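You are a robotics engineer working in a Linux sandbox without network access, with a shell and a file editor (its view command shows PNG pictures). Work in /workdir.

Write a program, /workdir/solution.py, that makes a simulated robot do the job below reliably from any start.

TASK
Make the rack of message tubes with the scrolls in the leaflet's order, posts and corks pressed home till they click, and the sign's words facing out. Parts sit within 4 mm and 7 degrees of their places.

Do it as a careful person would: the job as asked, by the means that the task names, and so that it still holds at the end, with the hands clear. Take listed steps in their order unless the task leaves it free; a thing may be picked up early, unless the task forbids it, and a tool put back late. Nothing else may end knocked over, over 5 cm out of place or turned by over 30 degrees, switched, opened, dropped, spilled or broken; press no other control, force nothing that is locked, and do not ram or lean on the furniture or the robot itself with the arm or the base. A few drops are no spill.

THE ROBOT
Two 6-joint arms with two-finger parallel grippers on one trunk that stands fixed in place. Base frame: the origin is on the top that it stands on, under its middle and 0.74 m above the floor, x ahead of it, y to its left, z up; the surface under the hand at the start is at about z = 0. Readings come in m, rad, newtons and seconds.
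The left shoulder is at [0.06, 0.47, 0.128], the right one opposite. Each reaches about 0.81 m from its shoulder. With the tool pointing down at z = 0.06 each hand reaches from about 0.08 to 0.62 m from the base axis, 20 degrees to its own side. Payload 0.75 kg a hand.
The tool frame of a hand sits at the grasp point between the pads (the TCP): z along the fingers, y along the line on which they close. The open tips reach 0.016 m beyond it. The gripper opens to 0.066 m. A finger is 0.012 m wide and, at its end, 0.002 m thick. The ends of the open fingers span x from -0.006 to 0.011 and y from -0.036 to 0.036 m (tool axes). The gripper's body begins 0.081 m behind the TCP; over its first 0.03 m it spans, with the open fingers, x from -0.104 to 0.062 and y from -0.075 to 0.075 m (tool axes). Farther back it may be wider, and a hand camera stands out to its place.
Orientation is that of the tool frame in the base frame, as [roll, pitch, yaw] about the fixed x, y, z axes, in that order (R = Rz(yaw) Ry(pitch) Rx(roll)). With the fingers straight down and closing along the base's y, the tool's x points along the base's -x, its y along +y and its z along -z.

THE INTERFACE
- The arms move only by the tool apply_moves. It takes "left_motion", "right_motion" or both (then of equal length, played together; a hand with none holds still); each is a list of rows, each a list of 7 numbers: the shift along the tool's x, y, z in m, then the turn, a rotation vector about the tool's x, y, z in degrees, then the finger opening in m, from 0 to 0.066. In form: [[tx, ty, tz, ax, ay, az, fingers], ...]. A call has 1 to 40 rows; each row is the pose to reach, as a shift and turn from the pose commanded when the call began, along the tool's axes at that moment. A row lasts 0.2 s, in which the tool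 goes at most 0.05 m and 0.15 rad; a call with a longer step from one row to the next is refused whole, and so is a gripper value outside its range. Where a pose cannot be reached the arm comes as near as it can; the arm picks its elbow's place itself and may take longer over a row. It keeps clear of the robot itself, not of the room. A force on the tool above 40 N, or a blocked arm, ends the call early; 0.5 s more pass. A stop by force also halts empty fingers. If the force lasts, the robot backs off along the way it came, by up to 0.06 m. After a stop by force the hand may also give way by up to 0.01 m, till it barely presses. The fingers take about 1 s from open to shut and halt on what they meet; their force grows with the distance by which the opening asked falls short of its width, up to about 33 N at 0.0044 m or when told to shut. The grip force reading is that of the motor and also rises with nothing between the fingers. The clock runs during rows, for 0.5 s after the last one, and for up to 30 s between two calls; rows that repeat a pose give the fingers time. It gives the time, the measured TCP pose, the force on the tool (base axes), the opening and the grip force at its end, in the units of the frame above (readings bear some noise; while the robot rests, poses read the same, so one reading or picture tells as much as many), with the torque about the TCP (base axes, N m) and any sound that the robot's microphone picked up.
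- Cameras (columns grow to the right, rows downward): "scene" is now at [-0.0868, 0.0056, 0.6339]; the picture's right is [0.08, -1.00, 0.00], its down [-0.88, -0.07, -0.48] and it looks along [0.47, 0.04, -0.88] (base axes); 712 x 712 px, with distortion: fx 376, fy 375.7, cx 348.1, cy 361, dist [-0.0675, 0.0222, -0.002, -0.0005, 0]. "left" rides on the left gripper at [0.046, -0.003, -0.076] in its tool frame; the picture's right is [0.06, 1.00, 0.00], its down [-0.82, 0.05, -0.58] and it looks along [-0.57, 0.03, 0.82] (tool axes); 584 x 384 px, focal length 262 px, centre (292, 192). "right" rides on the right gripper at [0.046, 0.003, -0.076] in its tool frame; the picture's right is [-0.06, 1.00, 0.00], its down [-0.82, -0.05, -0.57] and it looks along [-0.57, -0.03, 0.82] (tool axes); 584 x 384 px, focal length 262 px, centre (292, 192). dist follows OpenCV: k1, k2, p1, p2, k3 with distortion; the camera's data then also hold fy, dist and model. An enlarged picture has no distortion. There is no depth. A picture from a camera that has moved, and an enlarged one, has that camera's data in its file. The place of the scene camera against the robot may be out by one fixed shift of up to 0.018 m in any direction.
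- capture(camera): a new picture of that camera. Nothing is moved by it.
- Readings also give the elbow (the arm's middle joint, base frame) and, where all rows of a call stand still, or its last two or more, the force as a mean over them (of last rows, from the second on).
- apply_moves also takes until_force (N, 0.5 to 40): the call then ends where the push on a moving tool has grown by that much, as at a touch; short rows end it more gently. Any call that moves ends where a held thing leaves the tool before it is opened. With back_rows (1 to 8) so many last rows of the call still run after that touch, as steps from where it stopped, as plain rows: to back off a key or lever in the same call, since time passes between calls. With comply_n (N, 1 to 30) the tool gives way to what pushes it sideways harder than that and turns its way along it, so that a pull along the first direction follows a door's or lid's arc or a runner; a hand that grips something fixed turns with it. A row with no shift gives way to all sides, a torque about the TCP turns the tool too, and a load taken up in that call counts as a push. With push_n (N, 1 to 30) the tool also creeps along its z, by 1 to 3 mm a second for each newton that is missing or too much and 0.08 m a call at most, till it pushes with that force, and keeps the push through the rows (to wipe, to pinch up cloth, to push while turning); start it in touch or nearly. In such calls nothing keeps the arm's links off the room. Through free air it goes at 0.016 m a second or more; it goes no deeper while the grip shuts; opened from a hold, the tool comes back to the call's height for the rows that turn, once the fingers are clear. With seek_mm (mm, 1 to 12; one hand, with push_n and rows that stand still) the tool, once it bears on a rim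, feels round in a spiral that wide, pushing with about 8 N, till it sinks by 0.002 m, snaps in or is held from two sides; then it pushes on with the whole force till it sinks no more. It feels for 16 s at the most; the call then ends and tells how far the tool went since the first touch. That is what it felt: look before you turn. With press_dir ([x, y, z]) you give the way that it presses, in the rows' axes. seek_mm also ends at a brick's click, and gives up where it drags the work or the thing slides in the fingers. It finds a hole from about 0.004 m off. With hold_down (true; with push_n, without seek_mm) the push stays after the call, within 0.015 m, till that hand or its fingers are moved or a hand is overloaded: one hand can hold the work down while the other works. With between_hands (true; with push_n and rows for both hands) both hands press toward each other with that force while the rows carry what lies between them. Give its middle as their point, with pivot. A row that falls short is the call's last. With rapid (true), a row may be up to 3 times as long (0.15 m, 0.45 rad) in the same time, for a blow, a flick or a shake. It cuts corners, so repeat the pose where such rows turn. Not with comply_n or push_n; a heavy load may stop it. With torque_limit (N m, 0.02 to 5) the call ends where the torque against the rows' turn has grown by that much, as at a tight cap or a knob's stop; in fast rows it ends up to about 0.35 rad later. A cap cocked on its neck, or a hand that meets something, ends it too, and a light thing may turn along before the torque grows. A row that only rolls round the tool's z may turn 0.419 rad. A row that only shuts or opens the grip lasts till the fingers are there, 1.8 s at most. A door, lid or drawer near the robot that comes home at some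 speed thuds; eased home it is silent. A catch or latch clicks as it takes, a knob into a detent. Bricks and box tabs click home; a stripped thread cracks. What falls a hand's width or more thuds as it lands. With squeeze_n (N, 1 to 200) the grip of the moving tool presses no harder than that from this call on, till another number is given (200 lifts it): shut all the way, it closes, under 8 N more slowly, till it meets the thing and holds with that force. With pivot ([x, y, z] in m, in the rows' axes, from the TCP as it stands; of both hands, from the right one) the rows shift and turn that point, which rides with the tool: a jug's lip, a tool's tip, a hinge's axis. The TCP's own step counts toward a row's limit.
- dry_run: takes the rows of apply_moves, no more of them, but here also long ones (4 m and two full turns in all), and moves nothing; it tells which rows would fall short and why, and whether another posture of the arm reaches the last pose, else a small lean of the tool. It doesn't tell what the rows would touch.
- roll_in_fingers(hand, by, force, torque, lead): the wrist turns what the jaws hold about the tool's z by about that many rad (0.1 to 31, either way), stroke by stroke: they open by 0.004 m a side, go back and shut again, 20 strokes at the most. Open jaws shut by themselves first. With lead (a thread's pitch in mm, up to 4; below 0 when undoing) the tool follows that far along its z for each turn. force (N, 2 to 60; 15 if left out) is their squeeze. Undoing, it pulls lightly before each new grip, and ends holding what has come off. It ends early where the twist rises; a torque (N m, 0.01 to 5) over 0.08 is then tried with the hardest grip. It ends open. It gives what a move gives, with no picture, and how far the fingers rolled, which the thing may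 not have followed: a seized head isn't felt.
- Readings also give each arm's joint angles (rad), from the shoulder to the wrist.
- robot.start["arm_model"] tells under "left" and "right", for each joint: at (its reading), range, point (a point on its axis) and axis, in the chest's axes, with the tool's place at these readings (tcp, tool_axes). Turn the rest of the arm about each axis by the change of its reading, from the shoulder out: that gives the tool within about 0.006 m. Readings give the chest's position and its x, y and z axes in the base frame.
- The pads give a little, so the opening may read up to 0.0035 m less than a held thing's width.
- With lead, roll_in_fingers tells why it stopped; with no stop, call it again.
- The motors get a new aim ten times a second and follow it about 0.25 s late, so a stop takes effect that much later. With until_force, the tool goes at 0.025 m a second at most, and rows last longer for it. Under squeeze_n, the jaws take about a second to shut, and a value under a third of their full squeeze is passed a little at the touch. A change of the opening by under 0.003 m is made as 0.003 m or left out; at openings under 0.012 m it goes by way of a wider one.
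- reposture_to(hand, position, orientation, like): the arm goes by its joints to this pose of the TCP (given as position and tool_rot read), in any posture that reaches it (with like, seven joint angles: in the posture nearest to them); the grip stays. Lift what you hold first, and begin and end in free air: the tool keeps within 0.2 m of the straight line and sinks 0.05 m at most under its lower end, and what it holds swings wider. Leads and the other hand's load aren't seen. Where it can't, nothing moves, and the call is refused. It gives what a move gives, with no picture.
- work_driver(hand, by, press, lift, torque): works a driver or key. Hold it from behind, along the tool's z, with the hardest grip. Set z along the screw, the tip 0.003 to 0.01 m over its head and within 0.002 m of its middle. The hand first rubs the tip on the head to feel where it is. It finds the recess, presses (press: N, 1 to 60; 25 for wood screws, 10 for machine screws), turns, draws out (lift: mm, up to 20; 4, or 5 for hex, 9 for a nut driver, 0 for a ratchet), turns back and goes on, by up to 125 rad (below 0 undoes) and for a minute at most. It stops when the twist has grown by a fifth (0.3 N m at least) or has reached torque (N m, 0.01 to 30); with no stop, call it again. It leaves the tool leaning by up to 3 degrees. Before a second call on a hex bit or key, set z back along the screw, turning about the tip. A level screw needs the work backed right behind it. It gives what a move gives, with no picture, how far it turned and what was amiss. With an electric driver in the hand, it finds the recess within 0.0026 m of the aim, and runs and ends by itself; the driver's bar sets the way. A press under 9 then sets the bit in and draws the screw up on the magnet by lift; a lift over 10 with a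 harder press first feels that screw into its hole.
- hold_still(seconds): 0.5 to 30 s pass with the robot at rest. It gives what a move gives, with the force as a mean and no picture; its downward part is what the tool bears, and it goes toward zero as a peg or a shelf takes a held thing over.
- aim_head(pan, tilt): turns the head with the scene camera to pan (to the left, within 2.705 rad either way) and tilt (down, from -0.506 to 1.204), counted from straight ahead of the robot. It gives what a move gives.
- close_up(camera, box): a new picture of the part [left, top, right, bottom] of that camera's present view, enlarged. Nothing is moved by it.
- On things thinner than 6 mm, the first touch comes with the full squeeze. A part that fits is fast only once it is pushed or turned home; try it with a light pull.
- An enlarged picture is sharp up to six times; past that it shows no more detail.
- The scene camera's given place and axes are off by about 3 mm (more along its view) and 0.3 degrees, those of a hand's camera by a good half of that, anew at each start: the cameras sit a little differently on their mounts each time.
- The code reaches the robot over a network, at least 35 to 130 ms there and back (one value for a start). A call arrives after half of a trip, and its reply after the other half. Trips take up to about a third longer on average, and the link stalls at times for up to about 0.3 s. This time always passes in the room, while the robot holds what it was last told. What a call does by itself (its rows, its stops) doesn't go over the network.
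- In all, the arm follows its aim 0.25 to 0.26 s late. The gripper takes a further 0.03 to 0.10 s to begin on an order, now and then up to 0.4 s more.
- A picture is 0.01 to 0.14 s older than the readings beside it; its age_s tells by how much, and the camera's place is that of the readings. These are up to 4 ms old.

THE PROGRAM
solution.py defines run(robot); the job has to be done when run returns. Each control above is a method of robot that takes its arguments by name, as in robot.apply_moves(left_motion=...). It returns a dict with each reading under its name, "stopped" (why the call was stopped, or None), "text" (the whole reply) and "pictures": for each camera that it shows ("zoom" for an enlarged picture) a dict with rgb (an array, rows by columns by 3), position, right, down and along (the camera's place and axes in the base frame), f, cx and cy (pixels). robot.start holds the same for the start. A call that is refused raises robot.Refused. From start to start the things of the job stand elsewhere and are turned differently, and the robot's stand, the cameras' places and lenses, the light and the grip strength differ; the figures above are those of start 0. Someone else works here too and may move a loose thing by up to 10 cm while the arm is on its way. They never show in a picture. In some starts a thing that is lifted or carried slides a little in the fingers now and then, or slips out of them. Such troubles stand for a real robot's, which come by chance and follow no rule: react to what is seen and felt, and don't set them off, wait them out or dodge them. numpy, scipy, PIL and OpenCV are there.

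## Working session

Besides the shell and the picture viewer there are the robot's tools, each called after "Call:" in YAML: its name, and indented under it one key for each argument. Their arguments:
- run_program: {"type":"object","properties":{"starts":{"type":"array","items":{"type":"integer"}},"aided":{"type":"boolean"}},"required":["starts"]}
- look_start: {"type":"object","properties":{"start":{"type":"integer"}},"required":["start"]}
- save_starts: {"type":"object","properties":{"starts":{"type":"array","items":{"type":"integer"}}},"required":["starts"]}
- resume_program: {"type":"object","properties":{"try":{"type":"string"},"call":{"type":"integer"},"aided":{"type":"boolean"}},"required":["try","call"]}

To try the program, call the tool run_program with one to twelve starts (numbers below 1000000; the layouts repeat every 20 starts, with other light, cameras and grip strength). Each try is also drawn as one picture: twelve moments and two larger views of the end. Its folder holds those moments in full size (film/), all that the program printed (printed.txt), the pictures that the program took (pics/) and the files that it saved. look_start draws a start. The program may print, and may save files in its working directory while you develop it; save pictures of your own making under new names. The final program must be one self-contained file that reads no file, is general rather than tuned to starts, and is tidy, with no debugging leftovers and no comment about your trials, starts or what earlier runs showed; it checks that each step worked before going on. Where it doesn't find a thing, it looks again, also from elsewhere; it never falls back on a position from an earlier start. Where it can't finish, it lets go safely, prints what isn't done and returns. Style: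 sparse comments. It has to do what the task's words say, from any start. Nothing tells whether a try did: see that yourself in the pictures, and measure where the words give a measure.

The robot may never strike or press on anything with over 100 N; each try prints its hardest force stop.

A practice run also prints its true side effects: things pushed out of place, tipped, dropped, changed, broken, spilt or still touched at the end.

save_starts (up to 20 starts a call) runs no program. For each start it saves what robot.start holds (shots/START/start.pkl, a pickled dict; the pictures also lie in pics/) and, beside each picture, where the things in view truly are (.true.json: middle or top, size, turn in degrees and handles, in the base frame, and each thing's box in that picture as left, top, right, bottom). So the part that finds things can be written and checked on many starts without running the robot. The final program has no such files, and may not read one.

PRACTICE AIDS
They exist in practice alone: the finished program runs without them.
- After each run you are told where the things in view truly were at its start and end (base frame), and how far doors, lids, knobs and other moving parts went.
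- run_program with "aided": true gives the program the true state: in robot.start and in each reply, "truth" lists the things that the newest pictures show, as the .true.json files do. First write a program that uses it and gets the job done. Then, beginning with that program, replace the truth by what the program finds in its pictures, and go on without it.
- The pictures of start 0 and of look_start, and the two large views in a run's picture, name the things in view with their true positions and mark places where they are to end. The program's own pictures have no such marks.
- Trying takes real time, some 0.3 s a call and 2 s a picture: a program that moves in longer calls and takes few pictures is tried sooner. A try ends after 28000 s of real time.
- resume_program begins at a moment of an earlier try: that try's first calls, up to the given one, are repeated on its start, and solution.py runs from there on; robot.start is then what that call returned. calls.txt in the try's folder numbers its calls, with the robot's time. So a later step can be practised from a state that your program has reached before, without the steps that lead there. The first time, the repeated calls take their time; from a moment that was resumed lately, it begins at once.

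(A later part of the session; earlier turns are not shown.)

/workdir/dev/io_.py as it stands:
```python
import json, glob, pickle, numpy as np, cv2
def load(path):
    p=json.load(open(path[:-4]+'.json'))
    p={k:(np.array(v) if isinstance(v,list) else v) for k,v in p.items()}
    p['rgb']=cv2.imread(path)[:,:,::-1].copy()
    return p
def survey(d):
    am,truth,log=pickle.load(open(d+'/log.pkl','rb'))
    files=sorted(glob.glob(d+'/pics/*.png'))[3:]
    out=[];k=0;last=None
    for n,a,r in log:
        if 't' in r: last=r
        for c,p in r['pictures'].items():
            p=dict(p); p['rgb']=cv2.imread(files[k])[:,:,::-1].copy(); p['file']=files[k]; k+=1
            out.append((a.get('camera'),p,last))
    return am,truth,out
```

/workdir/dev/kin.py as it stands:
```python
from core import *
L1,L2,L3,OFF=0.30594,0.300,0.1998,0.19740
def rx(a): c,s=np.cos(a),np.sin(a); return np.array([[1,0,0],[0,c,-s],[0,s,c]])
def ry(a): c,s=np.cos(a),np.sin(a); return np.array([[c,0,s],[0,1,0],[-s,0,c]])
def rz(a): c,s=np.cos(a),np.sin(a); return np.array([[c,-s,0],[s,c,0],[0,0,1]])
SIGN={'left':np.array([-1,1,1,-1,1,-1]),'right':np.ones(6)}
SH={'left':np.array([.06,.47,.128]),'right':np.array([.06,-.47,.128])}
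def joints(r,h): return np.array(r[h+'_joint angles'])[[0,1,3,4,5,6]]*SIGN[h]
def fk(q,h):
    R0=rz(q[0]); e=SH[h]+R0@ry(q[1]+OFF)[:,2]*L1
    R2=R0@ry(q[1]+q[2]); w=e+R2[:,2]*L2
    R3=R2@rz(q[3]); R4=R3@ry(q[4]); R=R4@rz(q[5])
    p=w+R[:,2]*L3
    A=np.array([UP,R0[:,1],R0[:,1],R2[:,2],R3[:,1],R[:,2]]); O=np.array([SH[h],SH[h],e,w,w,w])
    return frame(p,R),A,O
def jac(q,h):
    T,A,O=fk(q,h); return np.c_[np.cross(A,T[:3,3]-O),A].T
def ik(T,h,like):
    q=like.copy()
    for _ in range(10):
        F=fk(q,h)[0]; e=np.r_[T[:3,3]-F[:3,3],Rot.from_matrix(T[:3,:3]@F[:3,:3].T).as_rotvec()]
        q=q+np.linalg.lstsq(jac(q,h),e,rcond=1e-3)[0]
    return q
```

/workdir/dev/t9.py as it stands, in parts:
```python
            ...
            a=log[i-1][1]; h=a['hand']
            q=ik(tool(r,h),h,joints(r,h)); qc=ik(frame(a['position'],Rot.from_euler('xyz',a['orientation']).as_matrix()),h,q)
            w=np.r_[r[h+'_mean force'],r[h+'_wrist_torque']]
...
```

```bash
mkdir -p /workdir/src && cd /workdir/src && cat > a_geometry.py <<'EOF'
"""Builds the rack of message tubes that the leaflet shows.

All poses are in the frame of the cutting mat (origin on the table under its middle). The mat's
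printed grid tells where each camera truly is, and the hand cameras so calibrate the arms.
"""
import re

import cv2
import numpy as np
from numpy.linalg import inv, norm
from scipy.spatial.transform import Rotation

UP = np.array([0.0, 0.0, 1.0])
DEG = np.pi / 180


# ---------------------------------------------------------------- geometry

def unit(v):
    return v / (norm(v, axis=-1, keepdims=True) + 1e-12)


def turn(axis, angle):
    angle = np.asarray(angle, float)
    i, j = (axis + 1) % 3, (axis + 2) % 3
    R = np.zeros(angle.shape + (3, 3))
    R[..., axis, axis] = 1
    R[..., i, i] = R[..., j, j] = np.cos(angle)
    R[..., j, i], R[..., i, j] = np.sin(angle), -np.sin(angle)
    return R


def rot(vector):
    return Rotation.from_rotvec(np.array(vector, float)).as_matrix()


def frame(p=(0, 0, 0), R=np.eye(3)):
    p = np.asarray(p, float)
    T = np.zeros(np.broadcast_shapes(p.shape[:-1], R.shape[:-2]) + (4, 4))
    T[..., :3, :3], T[..., :3, 3], T[..., 3, 3] = R, p, 1
    return T


def nudged(T, x):
    return frame(T[..., :3, 3] + x[..., :3], rot(x[..., 3:6]) @ T[..., :3, :3])


def offset(A, B):
    """The nudge that takes pose B to pose A."""
    R = A[..., :3, :3] @ np.swapaxes(B[..., :3, :3], -1, -2)
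    return np.concatenate([A[..., :3, 3] - B[..., :3, 3], Rotation.from_matrix(R).as_rotvec()], -1)


def lifted(T, dz):
    return frame(np.multiply.outer(dz, UP)) @ T


def carry(T, points):
    return points @ np.swapaxes(T[..., :3, :3], -1, -2) + T[..., None, :3, 3]


def lattice(*axes):
    return np.stack(np.meshgrid(*axes, indexing='ij'), -1).reshape(-1, len(axes))


def segment(a, b, step):
    """Edges are rows of a point and a direction."""
    a, b = np.array(a, float), np.array(b, float)
    n = max(2, int(norm(b - a) / step))
    return np.c_[a + (b - a) * (np.arange(n)[:, None] + 0.5) / n, np.tile(unit(b - a), (n, 1))]


def rectangle(x, y, half_x, half_y, z, step):
    corners = [(x + i * half_x, y + j * half_y, z) for i, j in ((-1, 1), (-1, -1), (1, -1), (1, 1))]
    return np.vstack([segment(corners[k - 1], corners[k], step) for k in range(4)])


def circle(x, y, r, z, step):
    a = np.linspace(0, 2 * np.pi, max(8, int(2 * np.pi * r / step)), endpoint=False)
    return np.c_[x + r * np.cos(a), y + r * np.sin(a), z + 0 * a, -np.sin(a), np.cos(a), 0 * a]


def placed(T, edges):
    return np.c_[carry(T, edges[:, :3]), edges[:, 3:] @ T[:3, :3].T]


def solve(residual, prior, scale, x=None, rounds=4):
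    """Robust least squares with a prior about zero; gives the solution and the data's information."""
    x = np.zeros(len(prior)) if x is None else x
    for _ in range(rounds):
        r = residual(x)
        J = np.stack([(residual(x + e * 1e-5) - r) / 1e-5 for e in np.eye(len(x))], 1)
        w = 1 / (1 + (r / scale) ** 2) ** 2 / scale ** 2
        info = J.T @ (J * w[:, None])
        x = x - np.linalg.solve(info + prior, J.T @ (w * r) + prior @ x)
    return x, info


def weights(*sigmas):
    return np.diag(1 / np.hstack(sigmas) ** 2)


EOF
cat > b_things.py <<'EOF'
# ---------------------------------------------------------------- the things of the job

MAT_HALF, MAT_TOP = np.array([0.16, 0.40]), 0.010
GRID_PITCH = 0.010
ROW_X, POCKETS, STUDS = 0.008, np.arange(2, -3, -1) * 0.040, (0.110, -0.110)
SLOT_X = -0.026
BASE_HEIGHT, POCKET_DEPTH, SLOT_DEPTH = 0.016, 0.010, 0.008
POST_BODY = 0.040

# A solid is (radius or box half sizes, bottom, top); a hole is (x, y, radius) in the top face.
SOLIDS = {
    'post': [(0.009, 0, POST_BODY), (0.004, POST_BODY, 0.050)],
    'tube': [(0.012, 0, 0.085)],
    'cork': [(0.009, 0, 0.009), (0.0127, 0.009, 0.021)],
    'scroll': [(0.0065, 0, 0.066)],
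    'plate': [((0.022, 0.125), 0, 0.006)],
    'sign': [((0.0025, 0.040), 0, 0.030)],
    'base': [((0.036, 0.125), 0, BASE_HEIGHT)],
    'tube block': [((0.022, 0.125), 0, 0.016)],
    'scroll block': [((0.018, 0.115), 0, 0.022)],
}
HOLES = {
    'plate': [(0, y, 0.0133) for y in POCKETS] + [(0, y, 0.0042) for y in STUDS],
    'base': [(ROW_X, y, 0.0132) for y in POCKETS],
    'tube block': [(0, k * 0.050, 0.0135) for k in range(-2, 3)],
    'scroll block': [(0, k * 0.047, 0.0075) for k in range(-2, 3)],
}
ROUND = ('post', 'tube', 'cork', 'scroll')


class Thing:
    def __init__(self, kind, pose, hue=None):
        self.kind, self.pose, self.hue = kind, pose, hue
        self.solids = SOLIDS[kind]
        self.length = self.solids[-1][2]
        self.radius = max(np.ravel(s[0])[0] for s in self.solids)
        self.seat = None

    def at(self, x=0.0, y=0.0, z=0.0):
        return self.pose[:3] @ [x, y, z, 1]

    @property
    def middle(self):
        return self.at(z=self.length / 2)

    @property
    def standing(self):
        return self.pose[2, 2] > 0.9

    def hides(self, eye, points, grow=-0.0003):
        """Which of the points the thing hides from the eye."""
        back = inv(self.pose)
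        P = carry(back, points)
        d = carry(back, eye[None]) - P
        d = np.where(abs(d) < 1e-9, 1e-9, d)
        hidden = np.zeros(len(P), bool)
        for size, bottom, top in self.solids:
            spans = [((bottom - grow - P[:, 2]) / d[:, 2], (top + grow - P[:, 2]) / d[:, 2])]
            if self.kind in ROUND:
                a = (d[:, :2] ** 2).sum(1)
                b = (d[:, :2] * P[:, :2]).sum(1) / a
                s = np.sqrt(np.maximum(b * b - ((P[:, :2] ** 2).sum(1) - (size + grow) ** 2) / a, 0))
                spans.append((-b - s, -b + s))
            else:
                spans += [((-h - grow - P[:, k]) / d[:, k], (h + grow - P[:, k]) / d[:, k])
                          for k, h in enumerate(size)]
            spans = np.sort(spans, 1)
            hidden |= np.maximum(spans[:, 0].max(0), 0) < np.minimum(spans[:, 1].min(0), 1)
        return hidden

    def contour(self, eye, step=0.002):
        """The edges that show from the eye, in the thing's own frame."""
        e = carry(inv(self.pose), eye[None])[0]
        edges = [circle(*hole, self.length, step) for hole in HOLES.get(self.kind, [])]
        for size, bottom, top in self.solids:
            if self.kind in ROUND:
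                spread = np.arccos(min(1, size / (norm(e[:2]) + 1e-9)))
                sides = [size * np.array([np.cos(a), np.sin(a)])
                         for a in np.arctan2(e[1], e[0]) + np.array([-spread, spread])]
                edges += [circle(0, 0, size, z, step) for z in (bottom, top)]
            else:
                sides = lattice([-1, 1], [-1, 1]) * size
                edges += [rectangle(0, 0, *size, z, 2 * step) for z in (bottom, top)]
            edges += [segment((*p, bottom), (*p, top), step) for p in sides]
        if self.kind == 'base':
            edges.append(rectangle(SLOT_X, 0, 0.0026, 0.0403, self.length, 2 * step))
        edges = np.vstack(edges)
        return edges[~self.hides(eye, carry(self.pose, edges[:, :3]), -0.0001)]

    def corners(self):
        """Points whose hull is the thing, in its own frame."""
        rims = [circle(0, 0, size, z, 0.006) if self.kind in ROUND else rectangle(0, 0, *size, z, 0.008)
                for size, *ends in self.solids for z in ends]
        return np.vstack(rims)[:, :3]

    def footprints(self):
        """Rows of x, y, yaw, half length, half width, corner radius, top."""
        if self.kind in ROUND and abs(self.pose[2, 2]) > 0.9:
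            return [(*self.at(z=(bottom + top) / 2)[:2], 0, 0, 0, r, max(self.at(z=bottom)[2], self.at(z=top)[2]))
                    for r, bottom, top in self.solids]
        P = carry(self.pose, self.corners())
        (x, y), (w, h), angle = cv2.minAreaRect(P[:, :2].astype('f4') * 1000)
        return [(x / 1000, y / 1000, angle * DEG, w / 2000, h / 2000, 0, P[:, 2].max())]


def hidden_by(things, eye, points, grow=-0.0003):
    hidden = np.zeros(len(points), bool)
    for thing in things:
        hidden |= thing.hides(eye, points, grow)
    return hidden


def distances(footprints, points):
    """Distance of each point from the nearest of the upright columns."""
    nearest = np.full(points.shape[:-1], 1.0)
    lo, hi = points.reshape(-1, 3).min(0), points.reshape(-1, 3).max(0)
    for x, y, yaw, half_x, half_y, r, top in footprints:
        reach = np.hypot(half_x, half_y) + r + 0.04
        if top + 0.04 < lo[2] or (lo[:2] - reach > (x, y)).any() or (hi[:2] + reach < (x, y)).any():
            continue
        dx, dy = points[..., 0] - x, points[..., 1] - y
        c, s = np.cos(yaw), np.sin(yaw)
        u, v = abs(c * dx + s * dy) - half_x, abs(c * dy - s * dx) - half_y
        side = np.hypot(np.maximum(u, 0), np.maximum(v, 0)) + np.minimum(np.maximum(u, v), 0) - r
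        above = points[..., 2] - top
        d = np.hypot(np.maximum(side, 0), np.maximum(above, 0)) + np.minimum(np.maximum(side, above), 0)
        nearest = np.minimum(nearest, d)
    return nearest


def floor_at(xy):
    return np.where((abs(xy[..., :2]) < MAT_HALF).all(-1), MAT_TOP, 0.0)


EOF
cat > c_view.py <<'EOF'
# ---------------------------------------------------------------- pictures

def stated_pose(picture):
    u, _, v = np.linalg.svd(np.c_[picture['right'], picture['down'], picture['along']])
    return frame(picture['position'], u @ v)


def stitch(pictures, f):
    """Joins enlarged pictures of one camera into one."""
    centres = np.array([[p['cx'], p['cy']] for p in pictures])
    sizes = np.array([p['rgb'].shape[1::-1] for p in pictures])
    scales = np.array([[f / p['f']] for p in pictures])
    lo, hi = (-centres * scales).min(0), ((sizes - centres) * scales).max(0)
    total = 0
    for p, centre, size, k in zip(pictures, centres, sizes, scales[:, 0]):
        ramps = [np.minimum(np.arange(n), np.arange(n)[::-1]) for n in size[::-1]]
        w = np.minimum.outer(*ramps).astype('f4')[..., None]
        M = np.c_[np.eye(2) * k, -lo - 0.5 - k * (centre - 0.5)]
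        total = total + cv2.warpAffine(np.dstack([p['rgb'] * w, w]), M, tuple((hi - lo).astype(int)))
    rgb = (total[..., :3] / (total[..., 3:] + 1e-3) + 0.5).astype('u1')
    return dict(pictures[0], f=f, cx=-lo[0], cy=-lo[1], rgb=rgb)


def summit(score, weight):
    """Sub-sample offset from the middle, and height, of the best peak of each row."""
    inner = score[:, 1:-1]
    peaks = (inner >= score[:, :-2]) & (inner >= score[:, 2:])
    i = np.argmax(inner * peaks * weight[1:-1], 1) + 1
    a, b, c = (score[np.arange(len(score)), i + k] for k in (-1, 0, 1))
    shift = np.clip(0.5 * (a - c) / np.minimum(a - 2 * b + c, -1e-9), -0.5, 0.5)
    return i + shift - score.shape[1] // 2, b * (b >= a) * (b >= c)


class View:
    def __init__(self, picture, pose):
        self.pose, self.f, self.rgb = pose, picture['f'], picture['rgb']
        self.centre = np.array([picture['cx'], picture['cy']]) - 0.5
        self.size = np.array(self.rgb.shape[1::-1])
        self.image = cv2.GaussianBlur(self.rgb.astype('f4'), (0, 0), 0.7)
        log = np.log(self.image + 8)
        self.grey = log.mean(2)
        self.warmth = log[..., 0] - log[..., 2]
        self.green = log[..., 1] - (log[..., 0] + log[..., 2]) / 2
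        self.teal = np.clip((log[..., 1:].mean(2) - log[..., 0] - 0.15) / 0.2, 0, 1)
        self.free = cv2.erode((self.rgb.max(2) > 0).astype('f4'), np.ones((3, 3)))

    @property
    def eye(self):
        return self.pose[:3, 3]

    def project(self, points, pose=None):
        pose = self.pose if pose is None else pose
        d = (points - pose[:3, 3]) @ pose[:3, :3]
        return d[..., :2] / np.maximum(d[..., 2:], 1e-3) * self.f + self.centre

    def rays(self, uv):
        return np.concatenate([(uv - self.centre) / self.f, np.ones(uv.shape[:-1] + (1,))], -1) @ self.pose[:3, :3].T

    def on_level(self, uv, z):
        d = self.rays(uv)
        return self.eye + d * ((z - self.eye[2]) / np.minimum(d[..., 2:], -1e-3))

    def sample(self, image, uv):
        flat = np.clip(uv.reshape(-1, 2), -10, 1e4).astype('f4')
        padded = np.pad(flat, ((0, 1024 - len(flat) % 1024), (0, 0))).reshape(-1, 1024, 2)
        out = cv2.remap(image, padded, None, cv2.INTER_LINEAR, borderMode=cv2.BORDER_CONSTANT)
        return out.reshape((-1,) + image.shape[2:])[:len(flat)].reshape(uv.shape[:-1] + image.shape[2:])

    def sees(self, points):
        return self.sample(self.free, self.project(points)) > 0.9

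    def across(self, edges):
        """Each edge's pixel, its tangent and normal there, and the pixels to a millimetre along it."""
        uv = self.project(edges[:, :3])
        t = self.project(edges[:, :3] + edges[:, 3:] * 1e-3) - uv
        return uv, unit(t), unit(t)[:, ::-1] * [1, -1], norm(t, axis=1)

    def find_edges(self, edges, reach, colour=None):
        """Looks across each edge for a step in colour; gives its strength, pixel and normal."""
        uv, t, n, _ = self.across(edges)
        step = max(1, reach / 12)
        s = np.arange(-int(reach / step) - 2, int(reach / step) + 3) * step
        line = uv[:, None] + s[:, None] * n[:, None]
        p = sum(self.sample(self.image, line + k * t[:, None]) for k in (-1.5, 0, 1.5)) / 3
        d = (p[:, 2:] - p[:, :-2]) / (p.mean((1, 2), keepdims=True) + 10)
        score = norm(d, axis=2) if colour is None else d @ colour
        shift, strength = summit(score, np.exp(-0.5 * (s[1:-1] / reach) ** 2))
        strength = strength * (self.sample(self.free, line).min(1) > 0.5)
        return strength, uv + n * (shift * step)[:, None], n

    def find_grid(self, reach):
        """Points of the mat's lines, their pixels, and normals scaled to millimetres."""
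        uv, t, n, along = self.across(GRID)
        wide = abs(((self.project(GRID[:, :3] + GRID[:, [4, 3, 5]] * 1e-3) - uv) * n).sum(1))
        clean = cv2.erode(self.teal * self.free, np.ones((5, 5)))
        keep = (self.sample(clean, uv) > 0.9) & (wide > 0.55) & (wide < 8)
        P, uv, t, n, along, wide = (a[keep] for a in (GRID[:, :3], uv, t, n, along, wide))
        s = np.arange(-15, 16) * 0.4
        line = uv[:, None] + s[:, None] * (n * wide[:, None])[:, None]
        p = sum(self.sample(self.grey, line + k * (t * along[:, None])[:, None]) for k in np.linspace(-3, 3, 5)) / 5
        p = (p[:, 2:] + p[:, 1:-1] + p[:, :-2]) / 3
        ridge = p[:, 4:-4] - np.maximum(p[:, 8:], p[:, :-8]) / 2 - (p[:, 8:] + p[:, :-8]) / 4
        shift, height = summit(ridge, np.exp(-0.5 * (s[5:-5] / reach) ** 2))
        ok = height > 0.004
        return P[ok], (uv + n * (shift * 0.4 * wide)[:, None])[ok], (n / wide[:, None])[ok]

    def shows_mat(self, points, things):
        Q = self.eye + (points - self.eye) * (MAT_TOP - self.eye[2]) / (points[:, 2:] - self.eye[2])
        return (abs(Q[:, :2]) < MAT_HALF).all(1) & ~hidden_by(things, self.eye, Q, 0)

    def mat_border(self, things):
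        """The edges of the mat's visible part, all with the mat on the same hand."""
        edges = [rectangle(0, 0, *MAT_HALF, MAT_TOP, 0.006)]
        edges += [placed(t.pose, rectangle(0, 0, *t.solids[0][0], z, 0.004))
                  for t in things if t.kind not in ROUND for z in (0, t.length)]
        edges = np.vstack(edges)
        aside = unit(np.cross(edges[:, 3:], self.eye - edges[:, :3])) * 0.0005
        a, b = (self.shows_mat(edges[:, :3] + k * aside, things) for k in (1, -1))
        edges[a, 3:] *= -1
        return edges[a != b]

    def match_mat(self, covariance, things):
        """Moves the camera till the mat's colour lies where it should (cross-entropy search)."""
        uv = lattice(np.arange(4, self.size[0], 10), np.arange(4, self.size[1], 10))
        uv = uv[self.free[uv[:, 1], uv[:, 0]] > 0.5]
        label, rays = self.teal[uv[:, 1], uv[:, 0]] * 2 - 1, self.rays(uv)
        random = np.random.default_rng(0)
        mean, spread, prior = np.zeros(6), covariance, inv(covariance)

        def cells(xy):
            return xy[..., ::-1] / 0.004 + [300, 200]

        for _ in range(7):
            eye = self.eye + mean[:3]
            expected = np.zeros((400, 600), 'f4')
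            patches = [(lattice([-1, 1], [-1, 1]) * MAT_HALF, 2)]
            for P in (carry(t.pose, t.corners()) for t in things):
                patches.append(((eye + (P - eye) * (MAT_TOP - eye[2]) / np.minimum(P[:, 2:] - eye[2], -0.02))[:, :2], 0))
            for xy, value in patches:
                cv2.fillConvexPoly(expected, cv2.convexHull((cells(xy) * 8).astype('i4')), value, 8, 3)
            X = random.multivariate_normal(mean, spread, 300)
            X[0] = mean
            D, p = rays @ np.swapaxes(rot(X[:, 3:]), 1, 2), self.eye + X[:, :3]
            Q = p[:, None, :2] + D[..., :2] * ((MAT_TOP - p[:, 2:]) / np.minimum(D[..., 2], -1e-3))[..., None]
            agree = (self.sample(cv2.GaussianBlur(expected, (0, 0), 1), cells(Q)) * label).sum(1)
            best = X[np.argsort(0.5 * ((X @ prior) * X).sum(1) - agree / 4)[:25]]
            mean, spread = best.mean(0), 1.5 * np.cov(best.T) + 0.08 * spread
        self.pose = nudged(self.pose, mean)

    def locate(self, covariance, things, border_reaches=(8, 4, 3), search=False):
        """Finds the camera's pose from the mat; gives the fit's information, or None if it is poor."""
        start, prior = self.pose, inv(covariance)
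        if search:
            self.match_mat(covariance, things)
        x = offset(self.pose, start)

        def misfit(x):
            return ((self.project(P, nudged(start, x)) - q) * n).sum(1)

        for reach in border_reaches:
            edges = self.mat_border(things)
            strength, q, n = self.find_edges(edges, reach, np.array([-1, 0.5, 0.5]))
            P, q, n = (a[strength > 0.06] for a in (edges[:, :3], q, n))
            x, _ = solve(misfit, prior, reach / 2, x)
            self.pose = nudged(start, x)
        for reach in (2.5, 1.5, 1, 1):
            P, q, n = self.find_grid(reach)
            x, info = solve(misfit, prior, reach / 2, x)
            self.pose = nudged(start, x)
        if len(P) > 80 and np.mean(abs(misfit(x)) < 0.5) > 0.84:
            return info
        self.pose = start
        return None


def mat_grid():
    xs, ys = (np.arange(1 - n, n) * GRID_PITCH for n in np.round(MAT_HALF / GRID_PITCH))
    along_y = lattice(xs, ys[:-1] + GRID_PITCH / 2, [MAT_TOP], [0], [1], [0])
    along_x = lattice(xs[:-1] + GRID_PITCH / 2, ys, [MAT_TOP], [1], [0], [0])
    return np.vstack([along_y, along_x])


GRID = mat_grid()


EOF
cd /workdir; python3 - <<'EOF'
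import json
print(open('runs/005_start0/pics/015_left.json').read())
import pickle
am,tr,log=pickle.load(open('runs/005_start0/log.pkl','rb'))
print(log[13][2]); print(log[14][2])
s=pickle.load(open('shots/0/start.pkl','rb')); print(s['text'][:1500]); print(s.keys())
EOF
```

```text
{"position": [0.3357, 0.1723, 0.2457], "right": [0.9977, -0.066, -0.0116], "down": [-0.0479, -0.8235, 0.5653], "along": [-0.0468, -0.5635, -0.8249], "f": 262.1, "cx": 292.0, "cy": 192.0, "age_s": 0.043}
{'stopped': None, 't': 7.9, 'left_position': [0.3324, 0.1272, 0.169], 'left_tool_rot': [-3.129, -0.012, 1.445], 'left_ft_force': [-8.9, 12.5, -2.8], 'left_mean force': [-8.87, 11.82, -2.92], 'left_wrist_torque': [0.24, 0.31, 0.04], 'left_gripper_width': 0.0659, 'left_gripper_force': 0.1, 'left_joint angles': [0.899, 0.29, 0.0, 1.381, 0.0, 1.489, -0.798], 'left_elbow': [0.149, 0.358, 0.3981], 'right_position': [0.2536, -0.4488, 0.2965], 'right_tool_rot': [-3.14, -0.017, 3.138], 'right_ft_force': [10.2, 2.6, 7.0], 'right_mean force': [9.66, 2.4, 7.44], 'right_wrist_torque': [0.05, -0.16, -0.02], 'right_gripper_width': 0.0659, 'right_gripper_force': 0.0, 'right_joint angles': [0.108, -0.501, 0.0, 1.813, 0.0, 1.847, 0.11], 'right_elbow': [-0.0311, -0.48, 0.42], 'chest position': [0.0001, -0.0, 0.1281], 'chest axes': [[1.0, 0.0, 0.0], [0.0, 1.0, 0.0], [0.0, 0.0, 1.0]], 'head pan, tilt': [0.0, 0.899], 'truth': [{'name': 'rack top plate', 'centre': [0.27, 0.015, 0.021], 'size': [0.25, 0.044, 0.006], 'yaw': -90.0, 'tilt': 0, 'foot_top_z': [0.018, 0.024]}, {'name': 'message tube', 'centre': [0.475, 0.343, 0.053], 'size': [0.026, 0.024, 0.085], 'yaw': 100.0, 'tilt': 0, 'foot_top_z': [0.01, 0.095]}, {'name': 'pink message scroll', 'centre': [0.437, -0.292, 0.046], 'size': [0.013, 0.013, 0.066], 'yaw': -90.0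, 'tilt': 0, 'foot_top_z': [0.013, 0.079]}, {'name': 'message tube', 'centre': [0.507, 0.474, 0.012], 'size': [0.026, 0.024, 0.085], 'yaw': -176.0, 'tilt': 90, 'foot_top_z': [-0.005, 0.03]}, {'name': 'yellow message scroll', 'centre': [0.437, -0.151, 0.046], 'size': [0.013, 0.013, 0.066], 'yaw': -90.0, 'tilt': 0, 'foot_top_z': [0.013, 0.079]}, {'name': 'message tube', 'centre': [0.396, 0.298, 0.053], 'size': [0.026, 0.024, 0.085], 'yaw': 178.0, 'tilt': 0, 'foot_top_z': [0.01, 0.095]}, {'name': 'green message scroll', 'centre': [0.437, -0.339, 0.046], 'size': [0.013, 0.013, 0.066], 'yaw': -90.0, 'tilt': 0, 'foot_top_z': [0.013, 0.079]}, {'name': 'message tube', 'centre': [0.509, 0.118, 0.053], 'size': [0.026, 0.024, 0.085], 'yaw': 161.0, 'tilt': 0, 'foot_top_z': [0.01, 0.095]}, {'name': 'blue message scroll', 'centre': [0.437, -0.198, 0.046], 'size': [0.013, 0.013, 0.066], 'yaw': -90.0, 'tilt': 0, 'foot_top_z': [0.013, 0.079]}, {'name': 'message tube', 'centre': [0.481, 0.172, 0.053], 'size': [0.026, 0.024, 0.085], 'yaw': -111.0, 'tilt': 0, 'foot_top_z': [0.01, 0.095]}, {'name': 'purple message scroll', 'centre': [0.437, -0.245, 0.046], 'size': [0.013, 0.013, 0.066], 'yaw': -90.0, 'tilt': 0, 'foot_top_z': [0.013, 0.079]}, {'name': 'rack sign', 'centre': [0.27, -0.225, 0.025], 'size': [0.08, 0.005, 0.03], 'yaw': -90.0, 'tilt': 0, 'foot_top_z': [0.01, 0.04]}, {'name': 'rack post', 'centre': [0.185, 0.107, 0.011], 'size': [0.018, 0.018, 0.05], 'yaw': -71.0, 'tilt': 83, 'foot_top_z': [-0.003, 0.026]}, {'name': 'rack post', 'centre': [0.27, 0.388, 0.019], 'size': [0.018, 0.018, 0.05], 'yaw': 162.0, 'tilt': 90, 'foot_top_z': [0.008, 0.03]}, {'name': 'cork stopper', 'centre': [0.389, 0.345, 0.021], 'size': [0.026, 0.025, 0.021], 'yaw': -18.0, 'tilt': 0, 'foot_top_z': [0.01, 0.031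]}, {'name': 'cork stopper', 'centre': [0.514, 0.279, 0.021], 'size': [0.026, 0.025, 0.021], 'yaw': 39.0, 'tilt': 0, 'foot_top_z': [0.01, 0.031]}], 'pictures': {}}
{'stopped': None, 'taken': '', 'truth': [{'name': 'rack top plate', 'centre': [0.27, 0.015, 0.021], 'size': [0.25, 0.044, 0.006], 'yaw': -90.0, 'tilt': 0, 'foot_top_z': [0.018, 0.024]}, {'name': 'message tube', 'centre': [0.475, 0.343, 0.053], 'size': [0.026, 0.024, 0.085], 'yaw': 100.0, 'tilt': 0, 'foot_top_z': [0.01, 0.095]}, {'name': 'pink message scroll', 'centre': [0.437, -0.292, 0.046], 'size': [0.013, 0.013, 0.066], 'yaw': -90.0, 'tilt': 0, 'foot_top_z': [0.013, 0.079]}, {'name': 'message tube', 'centre': [0.507, 0.474, 0.012], 'size': [0.026, 0.024, 0.085], 'yaw': -176.0, 'tilt': 90, 'foot_top_z': [-0.005, 0.03]}, {'name': 'yellow message scroll', 'centre': [0.437, -0.151, 0.046], 'size': [0.013, 0.013, 0.066], 'yaw': -90.0, 'tilt': 0, 'foot_top_z': [0.013, 0.079]}, {'name': 'message tube', 'centre': [0.396, 0.298, 0.053], 'size': [0.026, 0.024, 0.085], 'yaw': 178.0, 'tilt': 0, 'foot_top_z': [0.01, 0.095]}, {'name': 'green message scroll', 'centre': [0.437, -0.339, 0.046], 'size': [0.013, 0.013, 0.066], 'yaw': -90.0, 'tilt': 0, 'foot_top_z': [0.013, 0.079]}, {'name': 'message tube', 'centre': [0.509, 0.118, 0.053], 'size': [0.026, 0.024, 0.085], 'yaw': 161.0, 'tilt': 0, 'foot_top_z': [0.01, 0.095]}, {'name': 'blue message scroll', 'centre': [0.437, -0.198, 0.046], 'size': [0.013, 0.013, 0.066], 'yaw': -90.0, 'tilt': 0, 'foot_top_z': [0.013, 0.079]}, {'name': 'message tube', 'centre': [0.481, 0.172, 0.053], 'size': [0.026, 0.024, 0.085], 'yaw': -111.0, 'tilt': 0, 'foot_top_z': [0.01, 0.095]}, {'name': 'purple message scroll', 'centre': [0.437, -0.245, 0.046], 'size': [0.013, 0.013, 0.066], 'yaw': -90.0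, 'tilt': 0, 'foot_top_z': [0.013, 0.079]}, {'name': 'rack sign', 'centre': [0.27, -0.225, 0.025], 'size': [0.08, 0.005, 0.03], 'yaw': -90.0, 'tilt': 0, 'foot_top_z': [0.01, 0.04]}, {'name': 'rack post', 'centre': [0.185, 0.107, 0.011], 'size': [0.018, 0.018, 0.05], 'yaw': -71.0, 'tilt': 83, 'foot_top_z': [-0.003, 0.026]}, {'name': 'rack post', 'centre': [0.27, 0.388, 0.019], 'size': [0.018, 0.018, 0.05], 'yaw': 162.0, 'tilt': 90, 'foot_top_z': [0.008, 0.03]}, {'name': 'cork stopper', 'centre': [0.389, 0.345, 0.021], 'size': [0.026, 0.025, 0.021], 'yaw': -18.0, 'tilt': 0, 'foot_top_z': [0.01, 0.031]}, {'name': 'cork stopper', 'centre': [0.514, 0.279, 0.021], 'size': [0.026, 0.025, 0.021], 'yaw': 39.0, 'tilt': 0, 'foot_top_z': [0.01, 0.031]}], 'pictures': {'left': {'position': array([0.3357, 0.1723, 0.2457]), 'right': array([ 0.9977, -0.066 , -0.0116]), 'down': array([-0.0479, -0.8235,  0.5653]), 'along': array([-0.0468, -0.5635, -0.8249]), 'f': 262.1, 'cx': 292.0, 'cy': 192.0, 'age_s': 0.043}}}
t: 0.0
left_position: [0.3458, 0.0772, 0.2224]
left_tool_rot: [3.13, -0.009, 3.14]
left_ft_force: [0.4, -0.9, 0.5]
left_wrist_torque: [-0.02, -0.03, -0.05]
left_gripper_width: 0.0659
left_gripper_force: 0.1
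left_joint angles: [0.941, 0.492, 0.0, 0.885, 0.0, 1.778, 0.939]
left_elbow: [0.1741, 0.3128, 0.364]
right_position: [0.3223, -0.1465, 0.2237]
right_tool_rot: [-3.131, -0.007, -3.14]
right_ft_force: [-0.2, -0.1, 0.3]
right_wrist_torque: [0.02, -0.01, 0.0]
right_gripper_width: 0.0659
right_gripper_force: 0.2
right_joint angles: [0.89, 0.204, 0.0, 1.319, 0.0, 1.63, 0.888]
right_elbow: [0.135, -0.3769, 0.41]
chest position: [0.0001, -0.0, 0.1281]
chest axes: [[1.0, 0.0, 0.0], [0.0, 1.0, 0.0], [0.0, 0.0, 1.0]]
head pan, tilt: [0.075, 1.075]
dict_keys(['stopped', 'text', 't', 'left_position', 'left_tool_rot', 'left_ft_force', 'left_wrist_torque', 'left_gripper_width', 'left_gripper_force', 'left_joint angles', 'left_elbow', 'right_position', 'right_tool_rot', 'right_ft_force', 'right_wrist_torque', 'right_gripper_width', 'right_gripper_force', 'right_joint angles', 'right_elbow', 'chest position', 'chest axes', 'head pan, tilt', 'pictures', 'arm_model'])
```

```bash
cd /workdir/src && cat > e_arm.py <<'EOF'
# ---------------------------------------------------------------- the arms

UPPER_ARM, FOREARM, HAND, CRANK = 0.30594, 0.300, 0.1998, 0.1974
JOINT_LOW = np.array([-2.9, -1.7, 0.55, -1.35, 0.25, -2.9])
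JOINT_HIGH = np.array([2.9, 1.15, 2.95, 1.35, 2.1, 2.9])
JOINT_STIFFNESS = np.array([43, 265, 227, 10, 37, 10.4])
FINGER_TIP, WIDE_OPEN = 0.016, 0.066
# Spread of the errors in the joint readings, the shoulder's place, and the camera's place and turn.
CALIBRATION_PRIOR = weights([0.015] * 3, [0.05] * 3, [0.008] * 3, [0.002] * 3, [0.005] * 3)
VIEW_NOISE = inv(weights([0.0002] * 3, [0.0007] * 3))


def forward(q):
    waist = turn(2, q[..., 0])
    R = waist @ turn(1, q[..., 1] + q[..., 2])
    wrist = (waist @ turn(1, q[..., 1] + CRANK))[..., 2] * UPPER_ARM + R[..., 2] * FOREARM
    R = R @ turn(2, q[..., 3]) @ turn(1, q[..., 4]) @ turn(2, q[..., 5])
    return frame(wrist + R[..., 2] * HAND, R)


def inverse(T):
    w = T[..., :3, 3] - T[..., :3, 2] * HAND
    waist, out = np.arctan2(w[..., 1], w[..., 0]), norm(w[..., :2], axis=-1)
    bend = np.arccos(np.clip(((w ** 2).sum(-1) - UPPER_ARM ** 2 - FOREARM ** 2) / (2 * UPPER_ARM * FOREARM), -1, 1))
    upper = np.arctan2(out, w[..., 2]) - np.arctan2(FOREARM * np.sin(bend), UPPER_ARM + FOREARM * np.cos(bend))
    R = np.swapaxes(turn(2, waist) @ turn(1, upper + bend), -1, -2) @ T[..., :3, :3]
    return np.stack([waist, upper - CRANK, bend + CRANK, np.arctan2(R[..., 1, 2], R[..., 0, 2]),
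                     np.arccos(np.clip(R[..., 2, 2], -1, 1)), np.arctan2(R[..., 2, 1], -R[..., 2, 0])], -1)


def jacobian(q):
    return offset(forward(q + np.eye(6) * 1e-5), forward(q)).T / 1e-5


def pointing(azimuth, tilt=0.0, roll=0.0):
    return turn(2, azimuth) @ turn(1, np.pi - tilt) @ turn(2, roll)


def finger_points(opening, side):
    points = []
    for back in (0, 0.004, 0.009, 0.015, 0.022, 0.030, 0.040, 0.052, 0.066, 0.078):
        k = min(back / 0.066, 1)
        xs = np.linspace(-0.004 - 0.025 * k, 0.010 + 0.018 * k, 3 + int(3 * k))
        points.append(lattice(xs, side * (opening / 2 + np.array([0, 0.002 + 0.024 * k])), [FINGER_TIP - back]))
    return np.vstack(points)


def gripper_points(opening):
    """Points on the gripper's skin, and the room that each should keep."""
    fingers = np.vstack([finger_points(opening, side) for side in (-1, 1)])
    body = np.vstack([
        lattice(np.linspace(-0.032, 0.032, 5), np.linspace(-0.075, 0.075, 11), [-0.078]),
        lattice([-0.032, 0.032], np.linspace(-0.075, 0.075, 7), [-0.105]),
        lattice([0.046, 0.062], [-0.015, 0, 0.015], [-0.078, -0.100]),
        lattice(np.linspace(-0.104, -0.050, 4), [-0.024, 0, 0.024], [-0.088]),
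        lattice([-0.115], [-0.024, 0, 0.024], [-0.110, -0.135]),
        lattice([-0.04, 0, 0.04], [-0.04, 0, 0.04], [-0.14, -0.18, -0.22])])
    points = np.vstack([fingers, body])
    return points, np.clip((FINGER_TIP - points[:, 2]) * 0.06, 0, 0.012)


class Arm:
    def __init__(self, robot, side, origin):
        self.robot, self.side, self.sign = robot, side, 1 if side == 'left' else -1
        self.stand = frame([0.06, 0.47 * self.sign, 0.128])
        self.origin = origin
        self.errors, self.covariance, self.views = np.zeros(15), inv(CALIBRATION_PRIOR), []
        self.opening, self.held, self.hold = WIDE_OPEN, None, None
        self.read(robot.start)
        self.aim = self.joints
        self.mount = inv(self.stand @ forward(self.joints)) @ stated_pose(robot.start['pictures'][side])
        self.rest = inverse(frame([0.19, -0.02 * self.sign, 0.172], pointing(0)))

    def read(self, reply):
        self.reply = reply
        R = Rotation.from_euler('xyz', reply[self.side + '_tool_rot']).as_matrix()
        self.joints = inverse(inv(self.stand) @ frame(reply[self.side + '_position'], R))
        self.width = reply[self.side + '_gripper_width']

    def tool(self, q, errors=None):
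        errors = self.errors if errors is None else errors
        return frame(errors[6:9]) @ self.origin @ self.stand @ forward(q + errors[:6])

    def camera(self, q, errors):
        return self.tool(q, errors) @ frame(errors[9:12]) @ self.mount @ frame(R=rot(errors[12:]))

    def joints_for(self, T):
        return inverse(inv(frame(self.errors[6:9]) @ self.origin @ self.stand) @ T) - self.errors[:6]

    @property
    def pose(self):
        return self.tool(self.joints)

    @property
    def shoulder(self):
        return (self.origin @ self.stand)[:3, 3]

    def reset(self):
        """Goes to the resting pose, after which the commanded pose is known."""
        T = self.stand @ forward(self.rest)
        self.read(self.robot.reposture_to(hand=self.side, position=T[:3, 3].tolist(),
                                          orientation=Rotation.from_matrix(T[:3, :3]).as_euler('xyz').tolist()))
        self.aim = self.rest

    def play(self, aims, **options):
        """One row for each set of joints; tells whether all were played."""
        for first in range(0, len(aims), 40):
            chunk = np.array(aims[first:first + 40])
            steps = offset(inv(forward(self.aim)) @ forward(chunk), np.eye(4))
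            rows = np.c_[steps[:, :3], steps[:, 3:] / DEG, np.full(len(chunk), self.opening)]
            self.read(self.robot.apply_moves(**{self.side + '_motion': rows.tolist()}, **options))
            self.aim = chunk[-1]
            if self.reply['stopped']:
                print('%s arm stopped: %s' % (self.side, self.reply['stopped']))
                self.aim = self.joints
                return False
        return True

    def sweep(self, vias, step=0.035, **options):
        """Moves the aim through the sets of joints, in rows no longer than the step."""
        aims, last = [], self.aim
        for q in vias:
            poses = forward(np.linspace(last, q, 9))
            travel = offset(poses[1:], poses[:-1])
            n = 8 * max(norm(travel[:, :3], axis=1).max() / step, norm(travel[:, 3:], axis=1).max() / 0.13)
            aims += list(np.linspace(last, q, int(n) + 2)[1:])
            last = q
        return self.play(aims, **options)

    def shift(self, change, step=0.012, about=(0, 0, 0), **options):
        """Shifts the aim along a straight line, turning it about a point of the tool."""
        start = self.tool(self.aim) @ frame(about)
        n = int(max(norm(change[:3]) / step, norm(change[3:]) / 0.08)) + 1
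        poses = nudged(start, np.outer(np.arange(1, n + 1) / n, change)) @ inv(frame(about))
        return self.play(self.joints_for(poses), **options)

    def error(self, goal, about=(0, 0, 0)):
        return offset(goal @ frame(about), self.pose @ frame(about))

    def steer(self, goal, about=(0, 0, 0), aside=0.0008, height=0.0012, tries=8):
        """Brings the tool down to the goal by its readings; the shoulder's friction forbids overshoot."""
        for _ in range(tries):
            e = self.error(goal, about)
            if norm(e[:2]) < aside and e[2] > -height and norm(e[3:]) < 0.02:
                return True
            e[2] = min(0, max(e[2] + 0.0003, 0.8 * e[2] - 0.001))
            e[3:] *= 0.8 * (norm(e[3:]) > 0.008)
            if not self.shift(e, about=about):
                return False
        return False

    def grip(self, opening, **options):
        self.opening = opening
        return self.play([self.aim], **options)

    def look(self, things):
        """A picture by the hand's camera; where it shows the mat well, it also refines the calibration."""
        picture = self.robot.capture(camera=self.side)['pictures'][self.side]
        q = inverse(inv(self.stand) @ stated_pose(picture) @ inv(self.mount))
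        view = View(picture, self.camera(q, self.errors))
        blocks = [carry(self.tool(q), finger_points(self.width + 0.002, side)[:30]) for side in (-1, 1)]
        for points in blocks:
            cv2.fillConvexPoly(view.free, cv2.convexHull(view.project(points).astype('i4')), 0)
        view.free = cv2.erode(view.free, np.ones((7, 7)))
        J = np.stack([offset(self.camera(q, self.errors + e * 1e-5), view.pose) for e in np.eye(15)], 1) / 1e-5
        spread = J @ self.covariance @ J.T + 9 * VIEW_NOISE
        unsure = np.trace(spread[3:, 3:]) > 0.012 ** 2
        info = view.locate(spread, things, (8, 4, 3) if unsure else (), search=unsure)
        view.located = info is not None
        if view.located:
            self.views.append((q, view.pose, np.linalg.cholesky(inv(inv(info + np.eye(6)) + VIEW_NOISE))))
            self.calibrate()
        view.tool = self.tool(q)
        view.miss = offset(view.pose, self.camera(q, self.errors))
        view.pose = self.camera(q, self.errors)
        return view

    def calibrate(self):
        q, seen, root = (np.array(a) for a in zip(*self.views))

        def misfit(errors):
            return np.einsum('ni,nij->nj', offset(self.camera(q, errors), seen), root).ravel()

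        self.errors, info = solve(misfit, CALIBRATION_PRIOR, 1000.0, self.errors, 1) if False else (self.errors, None)
        for scale in (1000.0, 30.0, 4.0):
            self.errors, info = solve(misfit, CALIBRATION_PRIOR / scale ** 2, scale, self.errors, 2)
        self.covariance = inv(info * scale ** 2 + CALIBRATION_PRIOR)


EOF
sed -i '/if False else/d' e_arm.py
cat > f_plan.py <<'EOF'
# ---------------------------------------------------------------- planning

# Round things: the height on the axis that is gripped, and the tool's z at which the axis passes.
GRIP_POINT = {'post': (0.029, 0.008), 'tube': (0.073, 0.007), 'cork': (0.0165, 0.0115), 'scroll': (0.059, 0.009)}
PAD_X = 0.003
PITCHES = np.array([-180, -150, -135, -120, -90, -55, -45, -35, -25, -12, 0, 12, 22, 32, 42, 52, 60, 90, 120, 135, 150]) * DEG
CLEAR_HEIGHT = 0.128


def hold_for(kind, pitch):
    """The pose of a thing in the tool frame; at pitch 0 the fingers point at its top."""
    height, depth = GRIP_POINT[kind]
    if abs(pitch) > 0.5:
        depth = max(depth, FINGER_TIP - 0.35 * SOLIDS[kind][0][0] - 0.001)
    return frame([PAD_X, 0, depth], turn(1, np.pi + pitch)) @ frame([0, 0, -height])


def hover_over(tools, extra):
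    """Raises tool poses till the gripper and its load pass over everything."""
    points = np.vstack([gripper_points(WIDE_OPEN)[0], extra])
    return lifted(tools, np.maximum(CLEAR_HEIGHT - carry(tools, points)[..., 2].min(-1), 0.03))


def reachable(q):
    return ((q > JOINT_LOW) & (q < JOINT_HIGH)).all(-1)


def rate_tools(arm, tools, footprints, opening, load):
    """How awkward it is to come straight down to each tool pose; infinite where it can't be done."""
    cost = np.full(len(tools), np.inf)
    q, above = arm.joints_for(tools), arm.joints_for(lifted(hover_over(tools, load), 0.02))
    ok = reachable(q) & reachable(above) & (abs(q - above).max(1) < 1.2) & (tools[:, 2, 2] < -0.45)
    if ok.any():
        points, margin = gripper_points(opening)
        P = carry(tools[ok], points)
        room = (distances(footprints, P) - margin).min(1)
        ground = (distances([(0, 0, 0, *MAT_HALF, 0, MAT_TOP), (0, 0, 0, 9, 9, 0, 0)], P) - margin).min(1)
        cramped = 3 * np.exp(-np.maximum(room, 0) / 0.003) + np.exp(-np.maximum(ground, 0) / 0.001)
        strained = 0.5 * q[ok, 3] ** 2 + 0.05 * q[ok, 5] ** 2 + np.exp((JOINT_LOW[2] - above[ok, 2]) / 0.12)
        cost[ok] = np.where((room > 0.001) & (ground > 0), cramped + strained + 2 * (1 + tools[ok, 2, 2]), np.inf)
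    return cost


def best_tool(arm, thing, pose, hold, footprints):
    """The best tool pose for holding the thing so at the pose: its cost, and the thing's pose turned to suit."""
    if abs(pose[2, 2]) > 0.9:
        poses = pose @ frame(R=turn(2, np.arange(24) * 15 * DEG))
    else:
        level = unit(np.cross(UP, pose[:3, 2]))
        flat = frame(pose[:3, 3], np.c_[np.cross(level, pose[:3, 2]), level, pose[:3, 2]])
        poses = flat @ frame(R=turn(2, np.add.outer([0, 180], [0, -12, 12, -25, 25]).ravel() * DEG))
    cost = rate_tools(arm, poses @ inv(hold), footprints, 2 * thing.radius + 0.012, carry(hold, thing.corners()))
    return cost.min(), poses[cost.argmin()]


def route(arm, goal, footprints):
    """Joint vias from the arm's aim to the goal that keep the gripper and its load off the things."""
    points, margin = gripper_points(WIDE_OPEN)
    if arm.held:
        load = carry(arm.hold, arm.held.corners())
        points, margin = np.vstack([points, load]), np.r_[margin, np.zeros(len(load))]
    half = (arm.aim + goal) / 2
    best = None
    for up, inward in ((0, 0), (0.03, 0), (0.05, 0.05), (0.08, 0.12), (0.10, 0.2)):
        T = arm.tool(half)
        via = arm.joints_for(frame(up * UP + inward * unit((arm.shoulder - T[:3, 3]) * [1, 1, 0])) @ T)
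        if up and not (reachable(via) and abs(via - half).max() < 1.2):
            continue
        path = np.vstack([np.linspace(arm.aim, via, 12), np.linspace(via, goal, 12)])[2:-2]
        room = (distances(footprints, carry(lifted(arm.tool(path), -0.012), points)) - margin).min()
        if best is None or room > best[0] + 0.002:
            best = room, [via, goal]
        if room > 0.008:
            break
    return best[1]


EOF
cat > ../build.py <<'EOF'
import sys,glob
tail=sys.argv[1:] 
files=sorted(glob.glob('/workdir/src/[a-y]_*.py'))+tail
open('/workdir/solution.py','w').write(''.join(open(f).read() for f in files).rstrip()+'\n')
EOF
cd /workdir; cat > dev/logwrap.py <<'EOF'
import pickle,glob,cv2,numpy as np
class Rec:
    def __init__(s,robot):
        s.r=robot; s.start=robot.start; s.Refused=robot.Refused; s.log=[('start',{},s.strip(robot.start))]; s.truth=robot.start.get('truth')
    def strip(s,r):
        return {a:(b if a!='pictures' else {c:{x:y for x,y in p.items() if x!='rgb'} for c,p in b.items()}) for a,b in r.items() if a!='truth' or r['pictures']}
    def __getattr__(s,n):
        def f(**k):
            r=getattr(s.r,n)(**k); s.log.append((n,k,s.strip(r))); s.truth=r.get('truth'); return r
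        return f
    def save(s): pickle.dump(s.log,open('log.pkl','wb'))
class Done(Exception): pass
class Replay:
    class Refused(Exception): pass
    def __init__(s,d,stop=None):
        s.d=d; s.log=pickle.load(open(d+'/log.pkl','rb')); s.i=0; s.stop=stop; s.start=s.get(0); s.truth=s.start.get('truth')
    def get(s,i):
        r=dict(s.log[i][2]); r['pictures']={c:dict(p,rgb=cv2.imread('%s/pics/%03d_%s.png'%(s.d,i,c))[:,:,::-1].copy()) for c,p in r['pictures'].items()}
        return r
    def __getattr__(s,n):
        def f(**k):
            s.i+=1
            if s.i>=len(s.log) or s.i==s.stop or s.log[s.i][0]!=n: raise Done((s.i,n))
            r=s.get(s.i); s.truth=r.get('truth',s.truth); return r
        return f
    def save(s): pass
def draw(v,P,col=(255,0,0),img=None,k=1):
    img=cv2.resize(v.rgb,None,fx=k,fy=k,interpolation=cv2.INTER_CUBIC) if img is None else img
    for u in (v.project(P[:,:3])+.5)*k-.5:
        if abs(u).max()<5000: cv2.circle(img,tuple((u*8).astype(int)),6,col,-1,cv2.LINE_AA,3)
    return img
def show(ims,cols,name='/workdir/v/a.png'):
    h=max(i.shape[0] for i in ims);w=max(i.shape[1] for i in ims)
    W=np.zeros((h*((len(ims)+cols-1)//cols),w*cols,3),'u1')
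    for k,i in enumerate(ims): W[k//cols*h:k//cols*h+i.shape[0],k%cols*w:k%cols*w+i.shape[1]]=i
    cv2.imwrite(name,W[:,:,::-1])
EOF
cat runs/005_start0/calls.txt | head -16; python3 - <<'EOF'
import sys; sys.path.insert(0,'dev')
import cv2,numpy as np
from io_ import *
ims=[survey(f'runs/005_start{s}')[2][1][1]['rgb'] for s in (0,3)]
cv2.imwrite('v/a.png',np.hstack(ims)[:,:,::-1])
EOF
```

```text
1 1.9 s reposture_to
2 3.5 s reposture_to
3 4.7 s aim_head
4 4.7 s capture
5 4.8 s close_up
6 4.8 s close_up
7 4.9 s close_up
8 4.9 s close_up
9 5.0 s close_up
10 5.0 s close_up
11 5.1 s close_up
12 5.2 s close_up
13 6.8 s reposture_to
14 7.9 s hold_still
15 7.9 s capture
16 9.7 s reposture_to
```

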